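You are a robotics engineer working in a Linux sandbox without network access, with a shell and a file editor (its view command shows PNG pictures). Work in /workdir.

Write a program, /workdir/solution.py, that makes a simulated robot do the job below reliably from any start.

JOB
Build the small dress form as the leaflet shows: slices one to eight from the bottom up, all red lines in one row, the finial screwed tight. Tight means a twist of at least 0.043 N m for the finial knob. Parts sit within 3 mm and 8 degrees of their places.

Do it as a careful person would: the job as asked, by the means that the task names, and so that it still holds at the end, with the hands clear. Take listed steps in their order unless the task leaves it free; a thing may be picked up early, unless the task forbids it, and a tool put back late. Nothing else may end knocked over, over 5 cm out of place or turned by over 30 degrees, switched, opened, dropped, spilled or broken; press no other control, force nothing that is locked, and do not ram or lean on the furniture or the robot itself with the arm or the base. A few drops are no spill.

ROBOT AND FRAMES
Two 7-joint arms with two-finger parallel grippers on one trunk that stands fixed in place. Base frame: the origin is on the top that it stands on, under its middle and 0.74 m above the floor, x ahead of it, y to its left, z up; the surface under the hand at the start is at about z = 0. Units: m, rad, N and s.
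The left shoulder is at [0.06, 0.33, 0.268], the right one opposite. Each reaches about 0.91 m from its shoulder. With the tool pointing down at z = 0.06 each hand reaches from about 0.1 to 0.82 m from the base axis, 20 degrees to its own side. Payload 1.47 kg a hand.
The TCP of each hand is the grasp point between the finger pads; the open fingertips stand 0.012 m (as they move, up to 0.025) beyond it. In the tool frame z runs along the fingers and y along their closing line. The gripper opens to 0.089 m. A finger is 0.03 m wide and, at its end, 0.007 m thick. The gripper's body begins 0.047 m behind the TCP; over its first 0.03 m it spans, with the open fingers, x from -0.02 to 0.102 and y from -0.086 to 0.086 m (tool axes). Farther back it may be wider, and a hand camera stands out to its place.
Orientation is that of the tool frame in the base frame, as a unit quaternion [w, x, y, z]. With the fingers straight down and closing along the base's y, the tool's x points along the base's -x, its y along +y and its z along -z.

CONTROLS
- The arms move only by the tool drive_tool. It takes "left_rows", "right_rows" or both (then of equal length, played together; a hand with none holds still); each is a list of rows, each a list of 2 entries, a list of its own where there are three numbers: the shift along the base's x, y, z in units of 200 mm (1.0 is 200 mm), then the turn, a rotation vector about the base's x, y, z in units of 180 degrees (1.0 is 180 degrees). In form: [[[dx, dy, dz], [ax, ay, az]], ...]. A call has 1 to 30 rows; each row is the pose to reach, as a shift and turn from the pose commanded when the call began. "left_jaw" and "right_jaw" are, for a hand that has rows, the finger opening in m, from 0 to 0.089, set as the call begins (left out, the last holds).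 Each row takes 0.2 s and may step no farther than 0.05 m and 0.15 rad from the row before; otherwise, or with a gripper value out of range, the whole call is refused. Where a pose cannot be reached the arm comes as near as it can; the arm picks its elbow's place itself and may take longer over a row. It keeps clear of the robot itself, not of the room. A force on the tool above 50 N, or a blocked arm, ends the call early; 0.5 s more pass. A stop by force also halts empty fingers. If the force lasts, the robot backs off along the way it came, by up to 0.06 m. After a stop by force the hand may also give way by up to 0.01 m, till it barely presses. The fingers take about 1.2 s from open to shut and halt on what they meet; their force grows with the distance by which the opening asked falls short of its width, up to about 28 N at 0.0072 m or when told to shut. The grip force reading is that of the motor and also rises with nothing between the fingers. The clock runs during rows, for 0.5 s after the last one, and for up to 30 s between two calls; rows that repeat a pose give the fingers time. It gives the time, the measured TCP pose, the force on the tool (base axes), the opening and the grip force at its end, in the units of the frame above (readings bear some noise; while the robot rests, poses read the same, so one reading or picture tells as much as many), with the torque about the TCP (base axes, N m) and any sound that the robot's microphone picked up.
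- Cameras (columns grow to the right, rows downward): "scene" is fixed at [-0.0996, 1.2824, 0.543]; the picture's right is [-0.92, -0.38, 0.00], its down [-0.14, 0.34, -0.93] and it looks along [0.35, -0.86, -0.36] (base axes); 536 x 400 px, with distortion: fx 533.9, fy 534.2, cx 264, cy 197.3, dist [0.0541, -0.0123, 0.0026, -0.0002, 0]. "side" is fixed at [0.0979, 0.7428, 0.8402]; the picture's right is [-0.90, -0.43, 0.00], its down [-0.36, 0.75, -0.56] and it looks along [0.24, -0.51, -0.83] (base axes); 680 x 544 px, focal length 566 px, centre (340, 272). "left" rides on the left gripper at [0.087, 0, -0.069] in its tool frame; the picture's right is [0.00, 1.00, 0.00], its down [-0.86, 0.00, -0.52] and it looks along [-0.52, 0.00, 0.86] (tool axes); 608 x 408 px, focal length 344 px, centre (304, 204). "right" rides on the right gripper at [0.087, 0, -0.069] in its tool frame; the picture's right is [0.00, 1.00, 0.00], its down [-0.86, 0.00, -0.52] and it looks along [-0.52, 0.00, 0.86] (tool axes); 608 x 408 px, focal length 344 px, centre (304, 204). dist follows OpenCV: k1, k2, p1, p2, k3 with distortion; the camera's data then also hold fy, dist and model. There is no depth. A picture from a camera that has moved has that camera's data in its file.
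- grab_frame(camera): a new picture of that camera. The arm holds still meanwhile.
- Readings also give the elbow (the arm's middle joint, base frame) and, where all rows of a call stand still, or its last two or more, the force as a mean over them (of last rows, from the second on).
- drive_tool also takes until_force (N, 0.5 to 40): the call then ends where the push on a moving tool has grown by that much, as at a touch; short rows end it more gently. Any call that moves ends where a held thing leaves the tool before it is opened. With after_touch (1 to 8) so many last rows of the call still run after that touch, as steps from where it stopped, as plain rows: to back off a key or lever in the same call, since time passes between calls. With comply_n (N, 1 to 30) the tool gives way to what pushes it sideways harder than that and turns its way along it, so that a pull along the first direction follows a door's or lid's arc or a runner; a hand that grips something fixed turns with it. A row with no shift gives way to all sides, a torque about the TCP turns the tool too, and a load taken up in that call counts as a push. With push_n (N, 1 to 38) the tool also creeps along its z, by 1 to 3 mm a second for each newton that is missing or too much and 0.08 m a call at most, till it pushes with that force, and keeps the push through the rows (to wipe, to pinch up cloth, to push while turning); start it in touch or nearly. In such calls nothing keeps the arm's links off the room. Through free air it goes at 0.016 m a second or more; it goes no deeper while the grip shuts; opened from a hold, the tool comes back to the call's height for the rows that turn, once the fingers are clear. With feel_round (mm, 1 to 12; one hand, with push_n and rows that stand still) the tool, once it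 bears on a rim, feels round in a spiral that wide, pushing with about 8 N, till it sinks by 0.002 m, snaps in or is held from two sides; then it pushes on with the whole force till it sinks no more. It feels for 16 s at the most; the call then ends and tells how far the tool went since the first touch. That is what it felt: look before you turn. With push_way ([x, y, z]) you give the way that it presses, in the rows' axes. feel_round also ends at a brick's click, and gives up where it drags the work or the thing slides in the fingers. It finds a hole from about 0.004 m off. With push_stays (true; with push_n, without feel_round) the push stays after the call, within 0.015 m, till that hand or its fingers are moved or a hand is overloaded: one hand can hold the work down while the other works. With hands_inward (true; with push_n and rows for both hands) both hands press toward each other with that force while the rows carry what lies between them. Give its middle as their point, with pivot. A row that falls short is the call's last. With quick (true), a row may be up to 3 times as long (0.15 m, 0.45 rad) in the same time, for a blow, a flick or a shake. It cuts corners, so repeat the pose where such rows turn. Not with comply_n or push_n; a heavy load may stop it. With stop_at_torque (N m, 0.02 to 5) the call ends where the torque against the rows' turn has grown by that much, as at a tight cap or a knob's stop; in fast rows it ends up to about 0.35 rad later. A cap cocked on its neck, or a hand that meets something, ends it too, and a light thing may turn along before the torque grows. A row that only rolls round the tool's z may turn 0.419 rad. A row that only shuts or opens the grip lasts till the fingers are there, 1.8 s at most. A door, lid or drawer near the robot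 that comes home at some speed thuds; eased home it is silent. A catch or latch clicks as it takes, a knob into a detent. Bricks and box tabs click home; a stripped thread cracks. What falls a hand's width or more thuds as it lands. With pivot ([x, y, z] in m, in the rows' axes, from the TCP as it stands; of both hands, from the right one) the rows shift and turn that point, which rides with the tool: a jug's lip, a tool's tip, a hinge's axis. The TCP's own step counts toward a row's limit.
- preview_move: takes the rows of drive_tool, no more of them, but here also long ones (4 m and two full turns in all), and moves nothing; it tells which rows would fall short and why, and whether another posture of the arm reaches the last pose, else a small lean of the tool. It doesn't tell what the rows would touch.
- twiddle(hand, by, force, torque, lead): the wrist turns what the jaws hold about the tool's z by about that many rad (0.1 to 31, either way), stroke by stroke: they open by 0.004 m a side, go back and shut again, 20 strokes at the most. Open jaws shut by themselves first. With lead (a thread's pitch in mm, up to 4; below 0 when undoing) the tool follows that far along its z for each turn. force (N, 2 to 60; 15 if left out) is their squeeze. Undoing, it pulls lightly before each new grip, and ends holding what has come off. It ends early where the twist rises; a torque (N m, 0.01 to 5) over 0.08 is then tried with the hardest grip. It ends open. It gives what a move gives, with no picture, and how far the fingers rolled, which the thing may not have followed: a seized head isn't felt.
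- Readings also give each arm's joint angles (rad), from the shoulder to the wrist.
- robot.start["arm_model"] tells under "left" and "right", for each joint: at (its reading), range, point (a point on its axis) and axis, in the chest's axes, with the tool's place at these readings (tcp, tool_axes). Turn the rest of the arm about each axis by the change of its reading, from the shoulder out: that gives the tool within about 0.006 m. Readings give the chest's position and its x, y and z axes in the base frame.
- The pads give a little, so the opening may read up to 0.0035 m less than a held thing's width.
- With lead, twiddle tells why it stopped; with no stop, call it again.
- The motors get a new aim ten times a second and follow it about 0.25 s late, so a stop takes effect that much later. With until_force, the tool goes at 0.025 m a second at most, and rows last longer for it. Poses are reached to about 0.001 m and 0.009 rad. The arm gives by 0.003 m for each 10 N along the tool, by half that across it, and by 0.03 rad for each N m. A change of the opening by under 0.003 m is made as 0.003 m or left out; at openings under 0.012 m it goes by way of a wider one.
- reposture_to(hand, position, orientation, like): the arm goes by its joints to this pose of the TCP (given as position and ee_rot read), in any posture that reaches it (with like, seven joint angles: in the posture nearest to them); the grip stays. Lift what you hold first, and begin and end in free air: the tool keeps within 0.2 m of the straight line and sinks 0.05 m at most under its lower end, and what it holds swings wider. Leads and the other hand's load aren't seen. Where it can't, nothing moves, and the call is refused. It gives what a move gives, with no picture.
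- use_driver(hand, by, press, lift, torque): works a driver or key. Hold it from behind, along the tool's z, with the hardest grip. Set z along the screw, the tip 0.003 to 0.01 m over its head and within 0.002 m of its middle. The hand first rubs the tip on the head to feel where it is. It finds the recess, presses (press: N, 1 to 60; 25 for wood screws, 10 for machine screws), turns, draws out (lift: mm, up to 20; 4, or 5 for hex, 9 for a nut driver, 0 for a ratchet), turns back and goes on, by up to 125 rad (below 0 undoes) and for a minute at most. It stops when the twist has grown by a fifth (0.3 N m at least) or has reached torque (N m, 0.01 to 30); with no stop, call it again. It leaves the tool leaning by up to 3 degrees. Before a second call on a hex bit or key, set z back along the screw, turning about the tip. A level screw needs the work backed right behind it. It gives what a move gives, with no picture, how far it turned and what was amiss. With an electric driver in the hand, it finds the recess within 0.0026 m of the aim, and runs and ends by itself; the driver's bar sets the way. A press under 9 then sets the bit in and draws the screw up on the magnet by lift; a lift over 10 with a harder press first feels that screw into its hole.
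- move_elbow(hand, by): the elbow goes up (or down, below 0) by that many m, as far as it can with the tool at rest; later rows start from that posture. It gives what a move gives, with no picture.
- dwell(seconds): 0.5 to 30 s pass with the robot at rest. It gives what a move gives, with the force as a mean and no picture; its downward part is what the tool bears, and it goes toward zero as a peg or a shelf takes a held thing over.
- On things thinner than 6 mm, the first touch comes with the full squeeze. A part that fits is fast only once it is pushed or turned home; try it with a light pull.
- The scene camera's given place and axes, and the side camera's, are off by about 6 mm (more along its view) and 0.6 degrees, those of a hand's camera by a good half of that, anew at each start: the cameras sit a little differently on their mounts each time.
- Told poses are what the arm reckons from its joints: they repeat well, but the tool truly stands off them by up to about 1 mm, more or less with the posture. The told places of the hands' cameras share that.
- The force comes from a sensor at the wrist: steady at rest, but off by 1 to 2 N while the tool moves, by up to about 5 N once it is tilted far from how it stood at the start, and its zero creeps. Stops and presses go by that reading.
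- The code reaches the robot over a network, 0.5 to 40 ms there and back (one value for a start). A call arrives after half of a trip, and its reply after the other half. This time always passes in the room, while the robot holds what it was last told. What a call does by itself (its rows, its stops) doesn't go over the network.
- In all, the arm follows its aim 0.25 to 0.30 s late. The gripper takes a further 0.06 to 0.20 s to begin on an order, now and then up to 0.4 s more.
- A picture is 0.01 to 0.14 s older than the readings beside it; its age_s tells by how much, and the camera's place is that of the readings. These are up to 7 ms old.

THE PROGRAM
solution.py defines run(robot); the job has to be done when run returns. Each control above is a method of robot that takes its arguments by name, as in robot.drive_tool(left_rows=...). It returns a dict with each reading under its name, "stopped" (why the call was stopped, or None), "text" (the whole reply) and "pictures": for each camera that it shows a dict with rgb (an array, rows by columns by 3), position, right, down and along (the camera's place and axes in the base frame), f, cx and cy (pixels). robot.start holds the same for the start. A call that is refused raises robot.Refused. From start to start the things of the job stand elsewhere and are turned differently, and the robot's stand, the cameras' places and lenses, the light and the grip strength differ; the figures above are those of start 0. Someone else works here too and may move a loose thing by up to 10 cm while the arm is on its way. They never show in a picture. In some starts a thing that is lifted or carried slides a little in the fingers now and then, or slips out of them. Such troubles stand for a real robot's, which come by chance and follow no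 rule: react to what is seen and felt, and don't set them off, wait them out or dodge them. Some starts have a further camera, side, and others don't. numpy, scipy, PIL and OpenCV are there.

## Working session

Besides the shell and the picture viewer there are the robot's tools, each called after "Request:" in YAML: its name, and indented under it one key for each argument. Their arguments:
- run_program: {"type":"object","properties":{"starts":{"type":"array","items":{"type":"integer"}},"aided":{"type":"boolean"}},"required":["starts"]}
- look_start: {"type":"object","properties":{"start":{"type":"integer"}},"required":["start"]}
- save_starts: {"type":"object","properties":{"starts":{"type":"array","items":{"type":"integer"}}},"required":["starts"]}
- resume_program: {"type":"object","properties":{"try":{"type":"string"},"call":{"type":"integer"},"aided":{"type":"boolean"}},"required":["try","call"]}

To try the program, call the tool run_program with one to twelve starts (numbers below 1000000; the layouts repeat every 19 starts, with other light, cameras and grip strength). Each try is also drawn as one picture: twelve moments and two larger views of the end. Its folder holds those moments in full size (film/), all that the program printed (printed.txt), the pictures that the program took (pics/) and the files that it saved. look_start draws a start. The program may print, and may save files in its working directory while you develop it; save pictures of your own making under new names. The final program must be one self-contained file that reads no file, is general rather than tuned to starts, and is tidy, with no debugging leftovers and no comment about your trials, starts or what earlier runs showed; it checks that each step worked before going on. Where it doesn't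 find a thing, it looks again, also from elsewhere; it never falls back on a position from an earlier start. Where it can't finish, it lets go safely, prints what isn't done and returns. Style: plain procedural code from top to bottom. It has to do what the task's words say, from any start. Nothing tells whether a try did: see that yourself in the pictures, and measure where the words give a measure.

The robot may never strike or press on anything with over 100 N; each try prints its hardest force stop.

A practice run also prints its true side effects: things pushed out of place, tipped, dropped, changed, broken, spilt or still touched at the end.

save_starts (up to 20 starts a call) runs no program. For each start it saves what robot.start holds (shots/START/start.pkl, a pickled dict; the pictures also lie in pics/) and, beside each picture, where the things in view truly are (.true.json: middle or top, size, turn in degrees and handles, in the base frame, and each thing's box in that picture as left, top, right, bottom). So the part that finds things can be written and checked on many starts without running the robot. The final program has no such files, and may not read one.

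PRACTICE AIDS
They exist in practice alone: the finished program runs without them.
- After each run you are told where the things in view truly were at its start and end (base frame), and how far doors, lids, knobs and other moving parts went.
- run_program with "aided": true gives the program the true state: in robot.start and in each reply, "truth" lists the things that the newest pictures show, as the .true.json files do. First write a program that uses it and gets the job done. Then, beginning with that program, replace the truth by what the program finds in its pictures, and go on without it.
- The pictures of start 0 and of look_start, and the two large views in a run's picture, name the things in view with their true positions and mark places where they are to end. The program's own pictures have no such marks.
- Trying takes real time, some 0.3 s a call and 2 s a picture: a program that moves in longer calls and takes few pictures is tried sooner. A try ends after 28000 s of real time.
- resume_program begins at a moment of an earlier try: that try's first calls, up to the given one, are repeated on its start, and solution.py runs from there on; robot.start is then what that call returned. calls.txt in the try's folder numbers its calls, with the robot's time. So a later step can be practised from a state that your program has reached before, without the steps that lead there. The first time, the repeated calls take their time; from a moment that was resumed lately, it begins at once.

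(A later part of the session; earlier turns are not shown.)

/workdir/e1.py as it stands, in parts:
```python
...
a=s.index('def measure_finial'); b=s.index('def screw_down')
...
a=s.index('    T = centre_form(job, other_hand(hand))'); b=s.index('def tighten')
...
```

View /workdir/runs/062_start189/film.png

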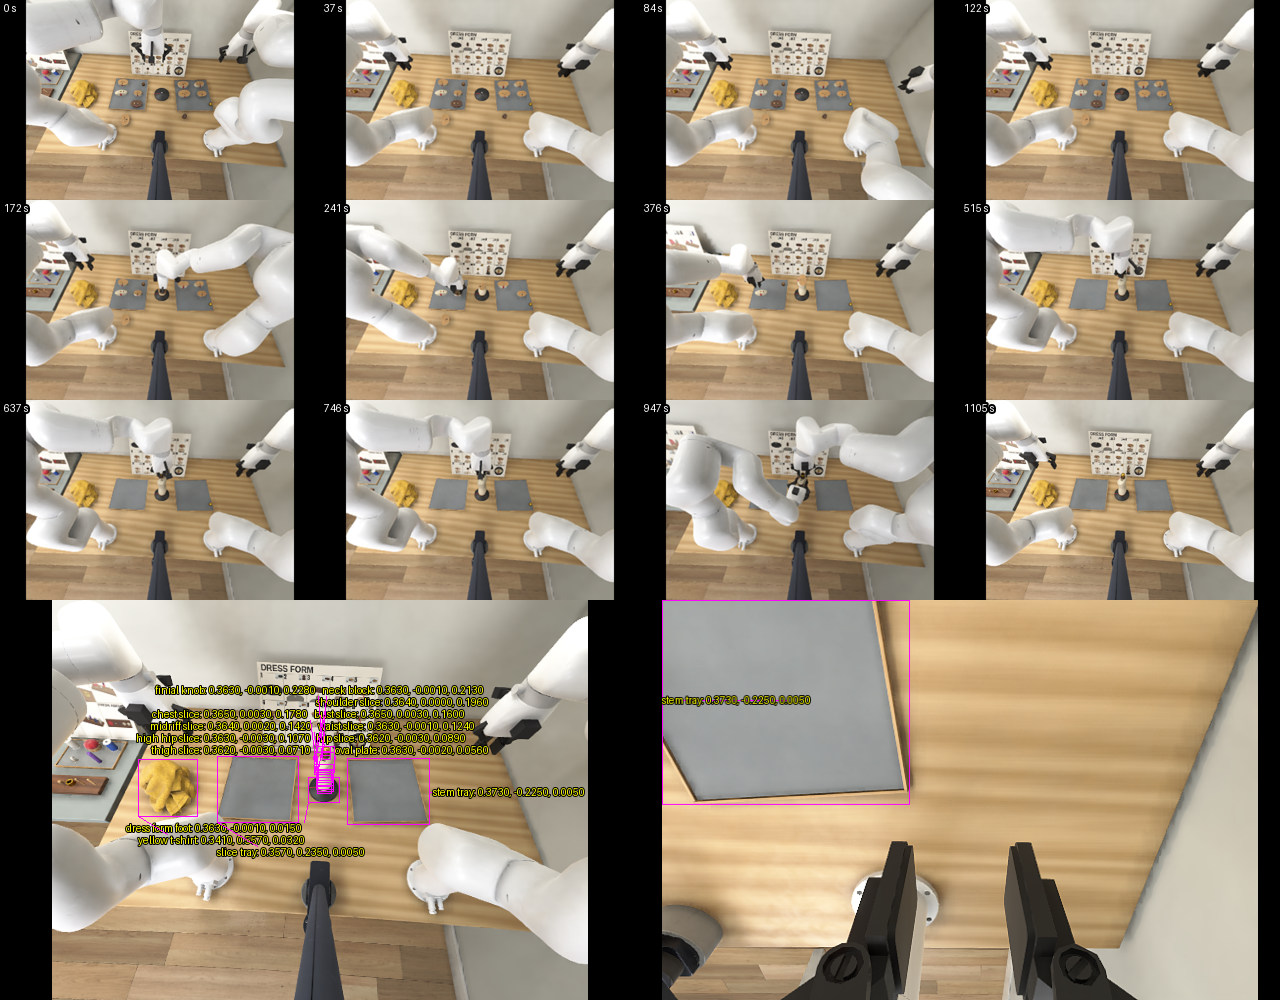

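```bash
cd /workdir && cat src/l_screw.py && cat src/m_run.py && cat seq.py && ls runs/062_start189 && wc -l runs/062_start189/calls.txt
```

```text
# ---------------------------------------------------------------- screwing the finial tight

def side_grips():
    """Level grips on the chest, each (the tool's pose in the form's frame, the width held, a drawback)."""
    holds = [(-0.0048, 0.166, yaw, 0, 0.0547, 0) for yaw in (0, np.pi)]
    holds += [(0, 0.15, yaw, rise, 0.073, 0.005) for yaw in (np.pi / 2, -np.pi / 2) for rise in (0, 0.2)]
    return [(pointing_down(0, y, z, yaw + skew, rise - np.pi / 2) @ shift(0, 0, -0.006),
             width, drawback + 0.06 * abs(skew))
            for y, z, yaw, rise, width, drawback in holds for skew in (0, 0.2, -0.2)]


def plan_screwing(job, hand):
    """The hand's grip on the finial as (tool pose, posture above it), or None."""
    G = pointing_down(0, 0, 0.004 + fingertip(2 * MODELS["finial"]["radius"]), 0)
    tools = [seat_of(job, "finial") @ spin @ G for spin in seat_turns("finial")]
    strokes = [[shift(0, 0, 0.06) @ tool, *(tool @ turn(0, 0, 1.05 * k) for k in range(4))] for tool in tools]
    Q, gaps = postures(job, hand, strokes, "form")
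    best = first_reachable(job, hand, Q, np.minimum(gaps, 0.02) - 0.002 * np.abs(np.abs(Q[:, 6]) - np.pi / 2), gaps > 0)
    return None if best is None else (tools[best], Q[best])


def plan_steadying(job):
    """The best grip on the chest that leaves the finial to the other hand: (hand, grip, width, posture), or None."""
    options, widths, drawbacks = (np.array(column) for column in zip(*side_grips()))
    tools, plans = job["form"] @ options, []
    for hand in HANDS:
        Q, gaps = level_postures(job, hand, np.stack([tools @ shift(0, 0, -0.085), tools], 1), "form")
        effort = 0.001 * np.abs(Q - joints(job, hand)).sum(1)
        merit = np.minimum(gaps, 0.025) - drawbacks - effort - tried(job, hand, tools)
        plans += [(merit[k], hand, k, Q[k]) for k in np.flatnonzero(gaps > 0.003)]
    for _, hand, k, Q in sorted(plans, key=lambda plan: -plan[0]):
        (gripping,), _ = solve_joints(job["arm"][hand], tools[k:k + 1], Q[None])
        if plan_screwing(supposing(job, hand, gripping), other_hand(hand)) and route(job, hand, joints(job, hand), Q):
            return hand, options[k], widths[k], Q
    return None


def measure_torso(job, hand):
    """The pose of the pile of slices as a level hand sees it, or None if it isn't there."""
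    view = look(job, hand)
    T, _ = refine([view], "torso", job["form"], [0.004, 0.004, 0.0005, 0.001, 0.001, 0.02], (20, 8, 6, 5, 4, 3, 2, 2))
    return T if edge_score(view, "torso", T) > 0.3 else None


def steady(job, hand, G, width, posture):
    """Takes the form by its chest. True if the hand holds it."""
    set_jaw(job, hand, OPEN)
    job["tried grips"].append((hand, job["form"] @ G))
    if not travel(job, hand, job["form"] @ G @ shift(0, 0, -0.085), posture):
        return False
    T = measure_torso(job, hand)
    if T is None:
        return False
    if glide(job, hand, shift(*(T - job["form"])[:2, 3], 0) @ job["form"] @ G, 0.008, until_force=5):
        set_jaw(job, hand, 0)
        if holding(job, hand, width):
            return True
    release_form(job, hand)
    return False


def release_form(job, hand):
    set_jaw(job, hand, OPEN)
    back_off(job, hand, 0.085)


def measure_finial(job, view):
    """The finial's pose, turned as the top slice is, from a view from above; or None if it isn't there."""
    shoulder = search(view, "slice 8", seat_of(job, "slice 8"), 0.008, np.radians([0, -5, 5, -10, 10]))
    shoulder, _ = refine([view], "slice 8", shoulder, [0.003, 0.003, 0.0005, 0.002, 0.002, 0.1])
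    seat = shoulder @ shift(0, 0, SEATS["finial"] - SEATS["slice 8"])
    fits = [refine([view], "finial", seat @ shift(0, 0, up), [0.0007, 0.0007, 0.003, 0.002, 0.002, 1e-5])[0]
            for up in (0, 0.003, 0.006)]
    score, T = best_of((edge_score(view, "finial", T), T) for T in fits)
    return T if score > 0.4 else None


def screw_down(job, hand):
    """Turns the finial till the twist has risen to what is asked. True if it has."""
    width = 2 * MODELS["finial"]["radius"]
    set_jaw(job, hand, width + 0.012)
    plan = plan_screwing(job, hand)
    if plan is None or not travel(job, hand, shift(0, 0, 0.06) @ plan[0], plan[1]):
        return False
    T = measure_finial(job, look(job, hand))
    if T is None:
        return False
    tight, grip = False, shift(*(T - seat_of(job, "finial"))[:2, 3], 0) @ plan[0]
    for _ in range(14):    # the fingers creep up the round knob, so they are set anew for each turn
        if not glide(job, hand, grip, 0.008, until_force=5):
            break
        reply = call(job, "twiddle", hand=hand, by=2 * np.pi, force=15, torque=TWIST, lead=1.0)
        tight = "rose to the torque" in reply["text"]
        if tight or reply["stopped"]:
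            break
    if tight:    # the screwing has dragged the neck block to one end of its play: bring it back to the middle
        set_jaw(job, hand, 0)
        glide(job, hand, tool_pose(job, hand) @ turn(0, 0, -0.1))
    set_jaw(job, hand, width + 0.012)
    back_off(job, hand)
    return tight


def centre_form(job, holder):
    """The steadying hand brings the top back to the foot's middle and red line. True if the finial is down there."""
    form, width = job["form"], jaw_of(job, holder)
    for attempts_left in (3, 2, 1, 0):
        set_jaw(job, holder, width + 0.008)    # the form leans a little while it is held
        T = measure_finial(job, look(job, other_hand(holder)))
        if T is None:
            return False
        off, skew = (form - T)[:2, 3], askew(job, "slice 8", T)
        if not attempts_left or np.linalg.norm(off) > 0.006 or (np.linalg.norm(off) < 0.001 and abs(skew) < 0.04):
            break
        set_jaw(job, holder, 0)
        back = shift(*off, 0) @ form @ turn(0, 0, np.clip(-0.5 * skew, -0.04, 0.04))
        glide(job, holder, back @ inverse(form) @ tool_pose(job, holder), 0.001)
    return sits_right(job, "finial", T) and T[2, 3] < SEATS["finial"] + 0.0037


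def tighten(job):
    """One hand steadies the form while the other screws the finial down. True if it is tight."""
    for attempt in range(4):
        if attempt and not find_form(job):
            return False
        for hand in HANDS:
            park(job, hand)
        plan = plan_steadying(job)
        if plan and steady(job, *plan):
            holder = plan[0]
            tight = screw_down(job, other_hand(holder)) and centre_form(job, holder)
            park(job, other_hand(holder))
            release_form(job, holder)
            if tight:
                return measure_torso(job, holder) is not None
    return False


# ---------------------------------------------------------------- the job

def build(job):
    """Does the job's steps in their order. Gives what isn't done, or None."""
    if not get_ready(job):
        return "the foot wasn't found or didn't stay in place, so nothing is built"
    for name in loose_parts(job):
        if not add_part(job, name):
            return "these parts are not on the form: " + ", ".join(loose_parts(job))
        job.update({"tried grips": [], "tried ways": []})
    return None if tighten(job) else "the finial isn't known to be tight"


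def run(robot):
    job = new_job(robot)
    try:
        undone = build(job)
    except robot.Refused as refusal:
        undone = f"the work stopped with the {job['top']} on top, as a move was refused ({refusal})"
    for hand in HANDS:
        unload(job, hand)
    for hand in HANDS:
        park(job, hand)
    print("Not done: " + undone if undone else "The dress form is built and its finial is tight.")
import sys,glob,json,os,numpy as np
run=sys.argv[1]; a=int(sys.argv[2]) if len(sys.argv)>2 else 0; b=int(sys.argv[3]) if len(sys.argv)>3 else 9999
fs=sorted([f for f in glob.glob(f'runs/{run}/pics/*.json') if '/000_' not in f],key=lambda f:int(os.path.basename(f).split('_')[0]))
t0=0;k=0;line=''
for l in open(f'runs/{run}/calls.txt'):
    n,t,_,c=l.split()[:4]; n=int(n); t=float(t); d=t-t0; t0=t
    if c=='grab_frame':
        f=fs[k]; k+=1; p=json.load(open(f))['position']
        if a<=n<=b: print(line,'| #%d %s (%.2f %.2f %.3f)'%(n,os.path.basename(f)[:-5].replace('_right','R').replace('_left','L'),*p))
        line=''
    else: line+=' %s%.1f'%(c[0],d)
print(line)
calls.txt
film
film.png
pics
printed.txt
solution.py
729 runs/062_start189/calls.txt
```

```bash
cd /workdir && python3 seq.py 062_start189 280 729 | cut -c1-330
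```

```text
 d2.0 d1.3 d1.4 r4.0 r1.3 | #281 320R (0.36 -0.05 0.330)
 d1.2 d1.1 | #284 323R (0.36 -0.09 0.291)
 d0.8 d0.8 d3.7 d0.8 | #289 328R (0.36 -0.09 0.278)
 d1.2 d1.1 d1.5 | #293 332R (0.37 -0.09 0.338)
 r3.8 d1.3 r1.4 | #297 337L (0.44 0.31 0.188)
 d2.2 | #299 339L (0.44 0.31 0.149)
 d1.8 d1.1 d1.6 r2.1 r1.9 | #305 345L (0.36 -0.05 0.347)
 d1.4 d1.8 | #308 348L (0.36 -0.09 0.309)
 d0.8 d3.9 d0.7 | #312 352L (0.36 -0.09 0.296)
 d0.7 d1.2 d1.3 | #316 357L (0.36 -0.09 0.356)
 d1.9 r1.2 r1.2 | #320 361L (0.48 0.07 0.177)
 d2.3 | #322 363L (0.48 0.07 0.135)
 d1.8 d1.4 d1.5 r1.4 r1.2 | #328 369L (0.36 -0.06 0.352)
 d1.2 d0.9 | #331 372L (0.36 -0.09 0.315)
 d0.8 d2.6 d0.8 d0.7 d2.3 d0.7 d0.8 d2.3 d0.7 d0.8 d2.1 d0.8 d0.7 d2.3 d0.7 d0.7 d2.2 d0.7 d0.8 d2.2 d0.7 d0.8 d2.1 d0.8 d0.7 d2.3 d0.8 d0.7 d2.1 d0.7 d0.8 d2.3 d0.7 d0.8 d1.8 d0.7 d1.2 d1.6 d0.8 d0.9 d3.1 d0.8 d1.5 d3.0 d0.8 d1.5 d3.1 d0.8 d1.5 d3.1 d0.7 d1.6 d3.1 d0.8 d1.5 d3.0 d0.8 d1.5 d3.2 d0.7 d1.7 d3.1 d0.7 d1.6 d1.6 d1.2
 d1.2 d1.0 | #402 447L (0.32 -0.06 0.318)
 d0.8 d2.7 d0.8 d0.7 d2.1 d0.8 d0.7 d2.1 d0.7 d0.8 d1.9 d0.8 d0.7 d2.2 d0.7 d0.8 d2.0 d0.7 d0.8 d2.1 d0.7 d0.8 d2.2 d0.7 d0.8 d2.1 d0.7 d0.8 d2.1 d0.8 d0.7 d2.1 d0.8 d0.7 d2.2 d0.7 d0.8 d2.1 d0.7 d0.8 d2.1 d0.7 d0.8 d2.1 d0.8 d0.7 d2.1 d0.8 d0.7 d2.1 d0.8 d0.9 d2.3 d0.8 d0.7 d2.2 d0.8 d0.7 d2.2 d0.7 d0.8 d2.1 d0.7 d0.8 d2.0 d1.1
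 d1.2 d1.0 | #474 522L (0.32 -0.07 0.319)
 d2.8 d0.7 d0.8 d2.1 d0.7 d0.8 d2.1 d0.8 d0.7 d2.2 d0.7 d0.8 d2.2 d0.8 d1.3 d2.1 d0.8 d0.7 d2.2 d0.7 d0.8 d2.2 d0.8 d0.7 d2.2 d0.8 d0.9 d2.1 d0.7 d0.8 d2.2 d0.7 d0.8 d2.2 d0.7 d0.8 d2.2 d0.7 d0.8 d2.1 d0.7 d0.8 d2.1 d0.7 d0.8 d2.1 d0.8 d0.8 d2.2 d0.7 d0.8 d2.1 d0.7 d0.8 d2.2 d0.8 d0.7 d2.1 d0.8 d0.7 d2.2 d0.7 d0.8 d2.1 d1.1 r2.8
 d2.0 d1.0 | #545 596L (0.32 -0.07 0.319)
 d0.8 d2.8 d0.8 d0.9 d2.2 d0.7 d0.8 d2.2 d0.7 d0.8 d2.3 d0.8 d0.7 d2.2 d0.7 d0.8 d2.2 d0.8 d0.7 d2.3 d0.7 d0.8 d2.2 d0.7 d0.8 d2.2 d0.8 d0.7 d1.9 d0.8 d0.9 d1.9 d0.8 d0.7 d1.9 d0.7 d0.8 d1.9 d0.7 d1.0 d1.8 d0.7 d1.0 d1.9 d0.7 d1.0 d1.9 d0.7 d1.0 d1.9 d0.7 d1.0 d1.9 d0.7 d1.0 d1.8 d0.7 d1.0 d1.8 d0.7 d0.8 d1.9 d0.7 d1.0 d1.8 d1.1
 d1.3 r3.4 r1.9 | #622 676L (0.53 0.14 0.172)
 d2.0 | #624 678L (0.52 0.14 0.136)
 d2.0 d1.3 d1.6 r1.8 r1.2 | #630 684L (0.42 0.01 0.350)
 d1.2 r1.2 | #633 687L (0.38 0.03 0.431)
 r1.1 | #635 689L (0.42 0.01 0.347)
 d1.2 d1.0 | #638 692L (0.45 0.02 0.308)
 d2.8 d0.7 d0.8 d2.2 d0.8 d0.9 d2.3 d0.7 d1.0 d2.4 d0.7 d1.0 d2.3 d0.8 d0.9 d2.4 d0.8 d0.9 d3.3 d0.8 d1.1 d1.6 | #661 716L (0.45 -0.02 0.355)
 r2.2 d1.6 r2.8 | #665 720R (0.30 -0.42 0.175)
 d2.1 | #667 722R (0.30 -0.42 0.136)
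 d1.8 d1.3 d1.4 r1.3 r1.8 | #673 728R (0.41 0.01 0.369)
 d1.9 d1.0 | #676 731R (0.44 0.02 0.332)
 d0.7 d0.8 d3.1 d1.2 d1.5 | #682 737R (0.44 0.02 0.385)
 r2.4 r1.2 d2.2 r1.6 r2.5 r1.6 | #689 745L (0.21 0.05 0.078)
 d3.8 d2.1 d1.5 r2.3 | #694 750R (0.30 0.06 0.377)
 d2.9 t19.6 d5.7 t36.2 d3.9 t20.2 d4.1 t36.8 d3.9 t20.2 d5.5 t19.8 d5.1 t14.2 d1.1 d0.8 d1.1 d1.6 d1.1 | #714 773R (0.29 0.05 0.376)
 d1.9 d1.0 d0.9 | #718 777R (0.29 0.05 0.376)
 d1.8 d0.9 d1.1 | #722 781R (0.29 0.05 0.376)
 r2.5 d1.4 d1.7 | #726 785L (0.21 0.05 0.079)
 r2.0 r2.2 r1.4
```

```bash
cd /workdir && cat src/k_build.py
```

```text
# ---------------------------------------------------------------- setting a part on the form

def pose_in_hand(view, name, held):
    """The held part's pose in the tool's frame as this view shows it, or None if it isn't there."""
    T = search(view, name, view["tool"] @ held, 0.005, np.radians([0, -4, 4, -8, 8, -12, 12]) if name in LINED else [0])
    T, _ = refine([view], name, T, [0.003, 0.003, 0.002, 0.03, 0.03, 0.1 if name in LINED else 1e-5])
    return inverse(view["tool"]) @ T if edge_score(view, name, T) > 0.4 else None


def askew(job, name, T):
    """How far a part's red line is turned from the foot's."""
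    return wrap(yaw_of(T) - yaw_of(job["form"])) if name in LINED else 0.0


def aim_on_top(job, view, name):
    """The pose at which the part is to go on, measured from the form's top; None if the top isn't there."""
    top = job["top"]
    T = measure([view], top, seat_of(job, top), 0.01)
    if edge_score(view, top, T) < 0.36:
        return None
    off = (T - seat_of(job, top))[:2, 3]
    if np.linalg.norm(off) > 0.004:
        job["form"] = shift(*off, 0) @ job["form"]
    return upright(*T[:2, 3], SEATS[name], yaw_of(job["form"]) + askew(job, top, T))


def has_caught(job, hand, held):
    """Whether the held finial's thread has caught: the neck block then rises with it, a little way on its peg."""
    pressed, views = tool_pose(job, hand), []
    for height in (0.001, 0.0055):
        glide(job, hand, shift(0, 0, height) @ pressed, 0.002)
        views.append(look(job, hand))
    glide(job, hand, shift(0, 0, 0.001) @ pressed, 0.001, until_force=5)
    first = covered_by(views[0], "finial", views[0]["tool"] @ held)
    line = outline(first, MODELS["neck block"], search(first, "neck block", seat_of(job, "neck block"), 0.007))
    steps = np.array([(0, row) for row in range(-10, 4)])
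    before, after = (outline_scores(view, line, steps).argmax() for view in views)
    return before - after < 3


def press_home(job, hand, name, seat, held, feel):
    """Lowers the held part onto the pegs, and if it may, feels round for them. True if it went home."""
    goal = seat @ inverse(held)
    if name == "finial":
        return lower(job, hand, goal, 5) < 0.0058 or has_caught(job, hand, held)
    if name == "neck block":    # nothing shows how its square socket is turned, so it is tried in small steps
        for roll in np.arange(0.0, 1.6, 0.075):
            goal = seat @ turn(0, 0, -roll) @ inverse(held)
            if roll:
                glide(job, hand, shift(0, 0, 0.003) @ tool_pose(job, hand))
                glide(job, hand, shift(0, 0, 0.0105) @ goal, 0.001)
            if lower(job, hand, goal, 5) < 0.002 or jaw_of(job, hand) < 0.004:
                return True
        return False
    if lower(job, hand, goal, 7) > 0.0025 and feel and jaw_of(job, hand) > 0.004:
        drive(job, hand, [(np.zeros(3), np.zeros(3))] * 3, push_n=8, feel_round=3)
    return (tool_pose(job, hand) - goal)[2, 3] < 0.0025


def square_up(job, hand, name, held):
    """Brings the seated part, within the joints' play, to the form's axis and red line, so that errors don't add up."""
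    glide(job, hand, shift(0, 0, 0.0018) @ tool_pose(job, hand))    # takes the pressure off
    if MODELS[name]["period"]:
        held = pose_in_hand(look(job, hand), name, held)
    if held is not None:
        T = tool_pose(job, hand) @ held
        off = (job["form"] - T)[:2, 3]
        off = unit(off) * np.clip(np.linalg.norm(off) - 0.0003, 0, 0.002)
        back = np.clip(-askew(job, name, T), -0.2, 0.2)
        if np.linalg.norm(off) > 0.0003 or abs(back) > 0.02:
            glide(job, hand, shift(*off, 0) @ T @ turn(0, 0, back) @ inverse(held), 0.0005)


def set_on(job, hand, name, held, width):
    """Brings the held part to the form and seats it. True if it went home; the hand then still holds it."""
    for attempt in range(4):
        spins = seat_turns(name)
        strokes = [seat_stroke(name, seat_of(job, name) @ spin, held) for spin in spins]
        Q, gaps = postures(job, hand, strokes, "form")
        best = np.argmax(np.minimum(gaps, 0.02) - 0.001 * np.abs(Q - joints(job, hand)).max(1))
        if gaps[best] < -0.003 or not travel(job, hand, strokes[best][0], Q[best]) or not holding(job, hand, width):
            return False
        view = look(job, hand)
        held = pose_in_hand(view, name, held)
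        if held is None:
            return False
        seat = aim_on_top(job, covered_by(view, name, view["tool"] @ held), name)
        if seat is None:
            back_off(job, hand, 0.04)
            if not find_form(job):
                return False
            park(job, other_hand(hand))
            continue
        seat = seat @ spins[best]
        for height, stride in ((0.024, 0.015), (0.013, 0.006)):
            if holding(job, hand, width):
                glide(job, hand, shift(0, 0, height) @ seat @ inverse(held), stride)
        again = pose_in_hand(look(job, hand), name, held)
        if again is not None and np.abs(apply(again - held, MODELS[name]["vertices"])[:, :2]).max() > 0.0012:
            held = again
        for _ in range(2):
            hover = shift(0, 0, 0.013) @ seat @ inverse(held)
            if np.linalg.norm((hover - tool_pose(job, hand))[:2, 3]) > 0.0004:
                glide(job, hand, hover, 0.003)
        if holding(job, hand, width) and press_home(job, hand, name, seat, held, attempt > 0):
            if holding(job, hand, width) and name != "finial":
                square_up(job, hand, name, held)
            return holding(job, hand, width)
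        back_off(job, hand, 0.04)
        if not holding(job, hand, width):
            return False
    return False


def sits_right(job, name, T):
    x, y, z = (T - seat_of(job, name))[:3, 3]
    return np.hypot(x, y) < 0.005 and abs(askew(job, name, T)) < 0.14 and tilt_of(T) < 0.1 \
        and -0.005 < z < (0.007 if name == "finial" else 0.0035)


def is_seated(job, view, name):
    """Whether the view shows the part on its seat."""
    T = measure([view], name, seat_of(job, name), 0.006)
    return edge_score(view, name, T) > 0.36 and sits_right(job, name, T)


def move_part(job, name, hand, grip, to_seat):
    """Takes a part to its seat, or else to a free spot where it stands better. Gives where it was last known to be."""
    T = whereabouts(job)[name][0]
    upturned = name in LINED and is_tumbled(name, T)
    places = [] if to_seat else free_spots(job, other_hand(hand) if upturned else hand, name)
    park(job, other_hand(hand))
    held = grasp(job, hand, name, T, *grip)
    if held is None:
        return T
    back_off(job, hand)
    if upturned:
        hand, held = hand_over(job, hand, name, held)
    if to_seat and holding(job, hand, grip[1]) and set_on(job, hand, name, held, grip[1]):
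        let_go(job, hand)
        if is_seated(job, look(job, hand), name):
            job["top"] = name
    elif is_loaded(job, hand):
        T = put_down(job, hand, name, held, T, places)
        if T is not None and tilt_of(T) < 0.01:
            remember(job, name, T, look(job, hand))
    unload(job, hand)
    last = tool_pose(job, hand) @ held
    if job["shut"][hand]:
        print(f"The {hand} hand has lost hold of: {name}")
        back_off(job, hand, 0.03)    # the fingers must not open between the part's pegs
        set_jaw(job, hand, 0.02)
    return last


def make_room(job, name, tool, width):
    """Sets aside a neighbour that keeps the fingers from a part. True if there was one to take."""
    for other in in_the_way(job, name, tool, width):
        hand, grip, _ = plan_grip(job, other)
        if hand is not None:
            move_part(job, other, hand, grip, False)
            return True
    return False


def add_part(job, name):
    """Finds a part and sets it on the form, trying again where something goes wrong. True if it is on."""
    last = None
    for _ in range(14):
        if name not in whereabouts(job) and not find_part(job, name, last):
            return False
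        last = whereabouts(job)[name][0]
        if sits_right(job, name, last):
            job["top"] = name
        else:
            hand, grip, to_seat = plan_grip(job, name)
            if hand is None or make_room(job, name, last @ grip[0], grip[1]):
                forget(job, name)
            else:
                last = move_part(job, name, hand, grip, to_seat)
        if job["top"] == name:
            forget(job, name)
            return True
    return False
```

```bash
cd /workdir && cat pm.py && python3 - <<'E'
import cv2,numpy as np,glob
ims=[]
for n in ['357','363','369','372','447','522','596','678','684','689','692','716']:
    f=glob.glob(f'runs/062_start189/pics/{n}_*.png')[0]
    im=cv2.imread(f); im=im[120:408,140:470]
    im=cv2.resize(im,None,fx=1.4,fy=1.4,interpolation=cv2.INTER_CUBIC); cv2.putText(im,n,(5,25),0,0.8,(0,0,255),2); ims.append(im)
cv2.imwrite('v/a.png',np.vstack([np.hstack(ims[i:i+4]) for i in (0,4,8)]))
E
sed -n 332,402p runs/062_start189/calls.txt | cut -c1-200 | head -50
```

```text
import sys,glob,os,cv2,numpy as np
run=sys.argv[1]; a,b=int(sys.argv[2]),int(sys.argv[3]); cols=int(sys.argv[4]) if len(sys.argv)>4 else 4
sc=float(sys.argv[5]) if len(sys.argv)>5 else 0.66
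fs=sorted(f for f in glob.glob(run+'/pics/*.png') if not os.path.basename(f).startswith('000'))
ims=[]
for k,f in enumerate(fs,1):
    if a<=k<=b:
        im=cv2.imread(f)[::-1,::-1].copy(); im=cv2.resize(im,None,fx=sc,fy=sc,interpolation=cv2.INTER_AREA)
        cv2.putText(im,f"{k} {os.path.basename(f)}",(5,18),0,0.5,(255,0,0),2); ims.append(im)
while len(ims)%cols: ims.append(ims[0]*0)
cv2.imwrite('v/a.png',np.vstack([np.hstack(ims[i:i+cols]) for i in range(0,len(ims),cols)]))
332 415.8 s drive_tool
333 418.4 s drive_tool
334 419.2 s drive_tool
335 419.9 s drive_tool
336 422.2 s drive_tool
337 422.9 s drive_tool
338 423.7 s drive_tool
339 426.0 s drive_tool
340 426.7 s drive_tool
341 427.5 s drive_tool
342 429.6 s drive_tool
343 430.4 s drive_tool
344 431.1 s drive_tool
345 433.4 s drive_tool
346 434.1 s drive_tool
347 434.8 s drive_tool
348 437.0 s drive_tool
349 437.7 s drive_tool
350 438.5 s drive_tool
351 440.7 s drive_tool
352 441.4 s drive_tool
353 442.2 s drive_tool
354 444.3 s drive_tool
355 445.1 s drive_tool
356 445.8 s drive_tool
357 448.1 s drive_tool
358 448.9 s drive_tool
359 449.6 s drive_tool
360 451.7 s drive_tool
361 452.4 s drive_tool
362 453.2 s drive_tool
363 455.5 s drive_tool
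364 456.2 s drive_tool
365 457.0 s drive_tool
366 458.8 s drive_tool
367 459.5 s drive_tool
368 460.7 s drive_tool
369 462.3 s drive_tool
370 463.1 s drive_tool
371 464.0 s drive_tool
372 467.1 s drive_tool
373 467.9 s drive_tool
374 469.4 s drive_tool
375 472.4 s drive_tool
376 473.2 s drive_tool
377 474.7 s drive_tool
378 477.8 s drive_tool
379 478.6 s drive_tool
380 480.1 s drive_tool
381 483.2 s drive_tool
```

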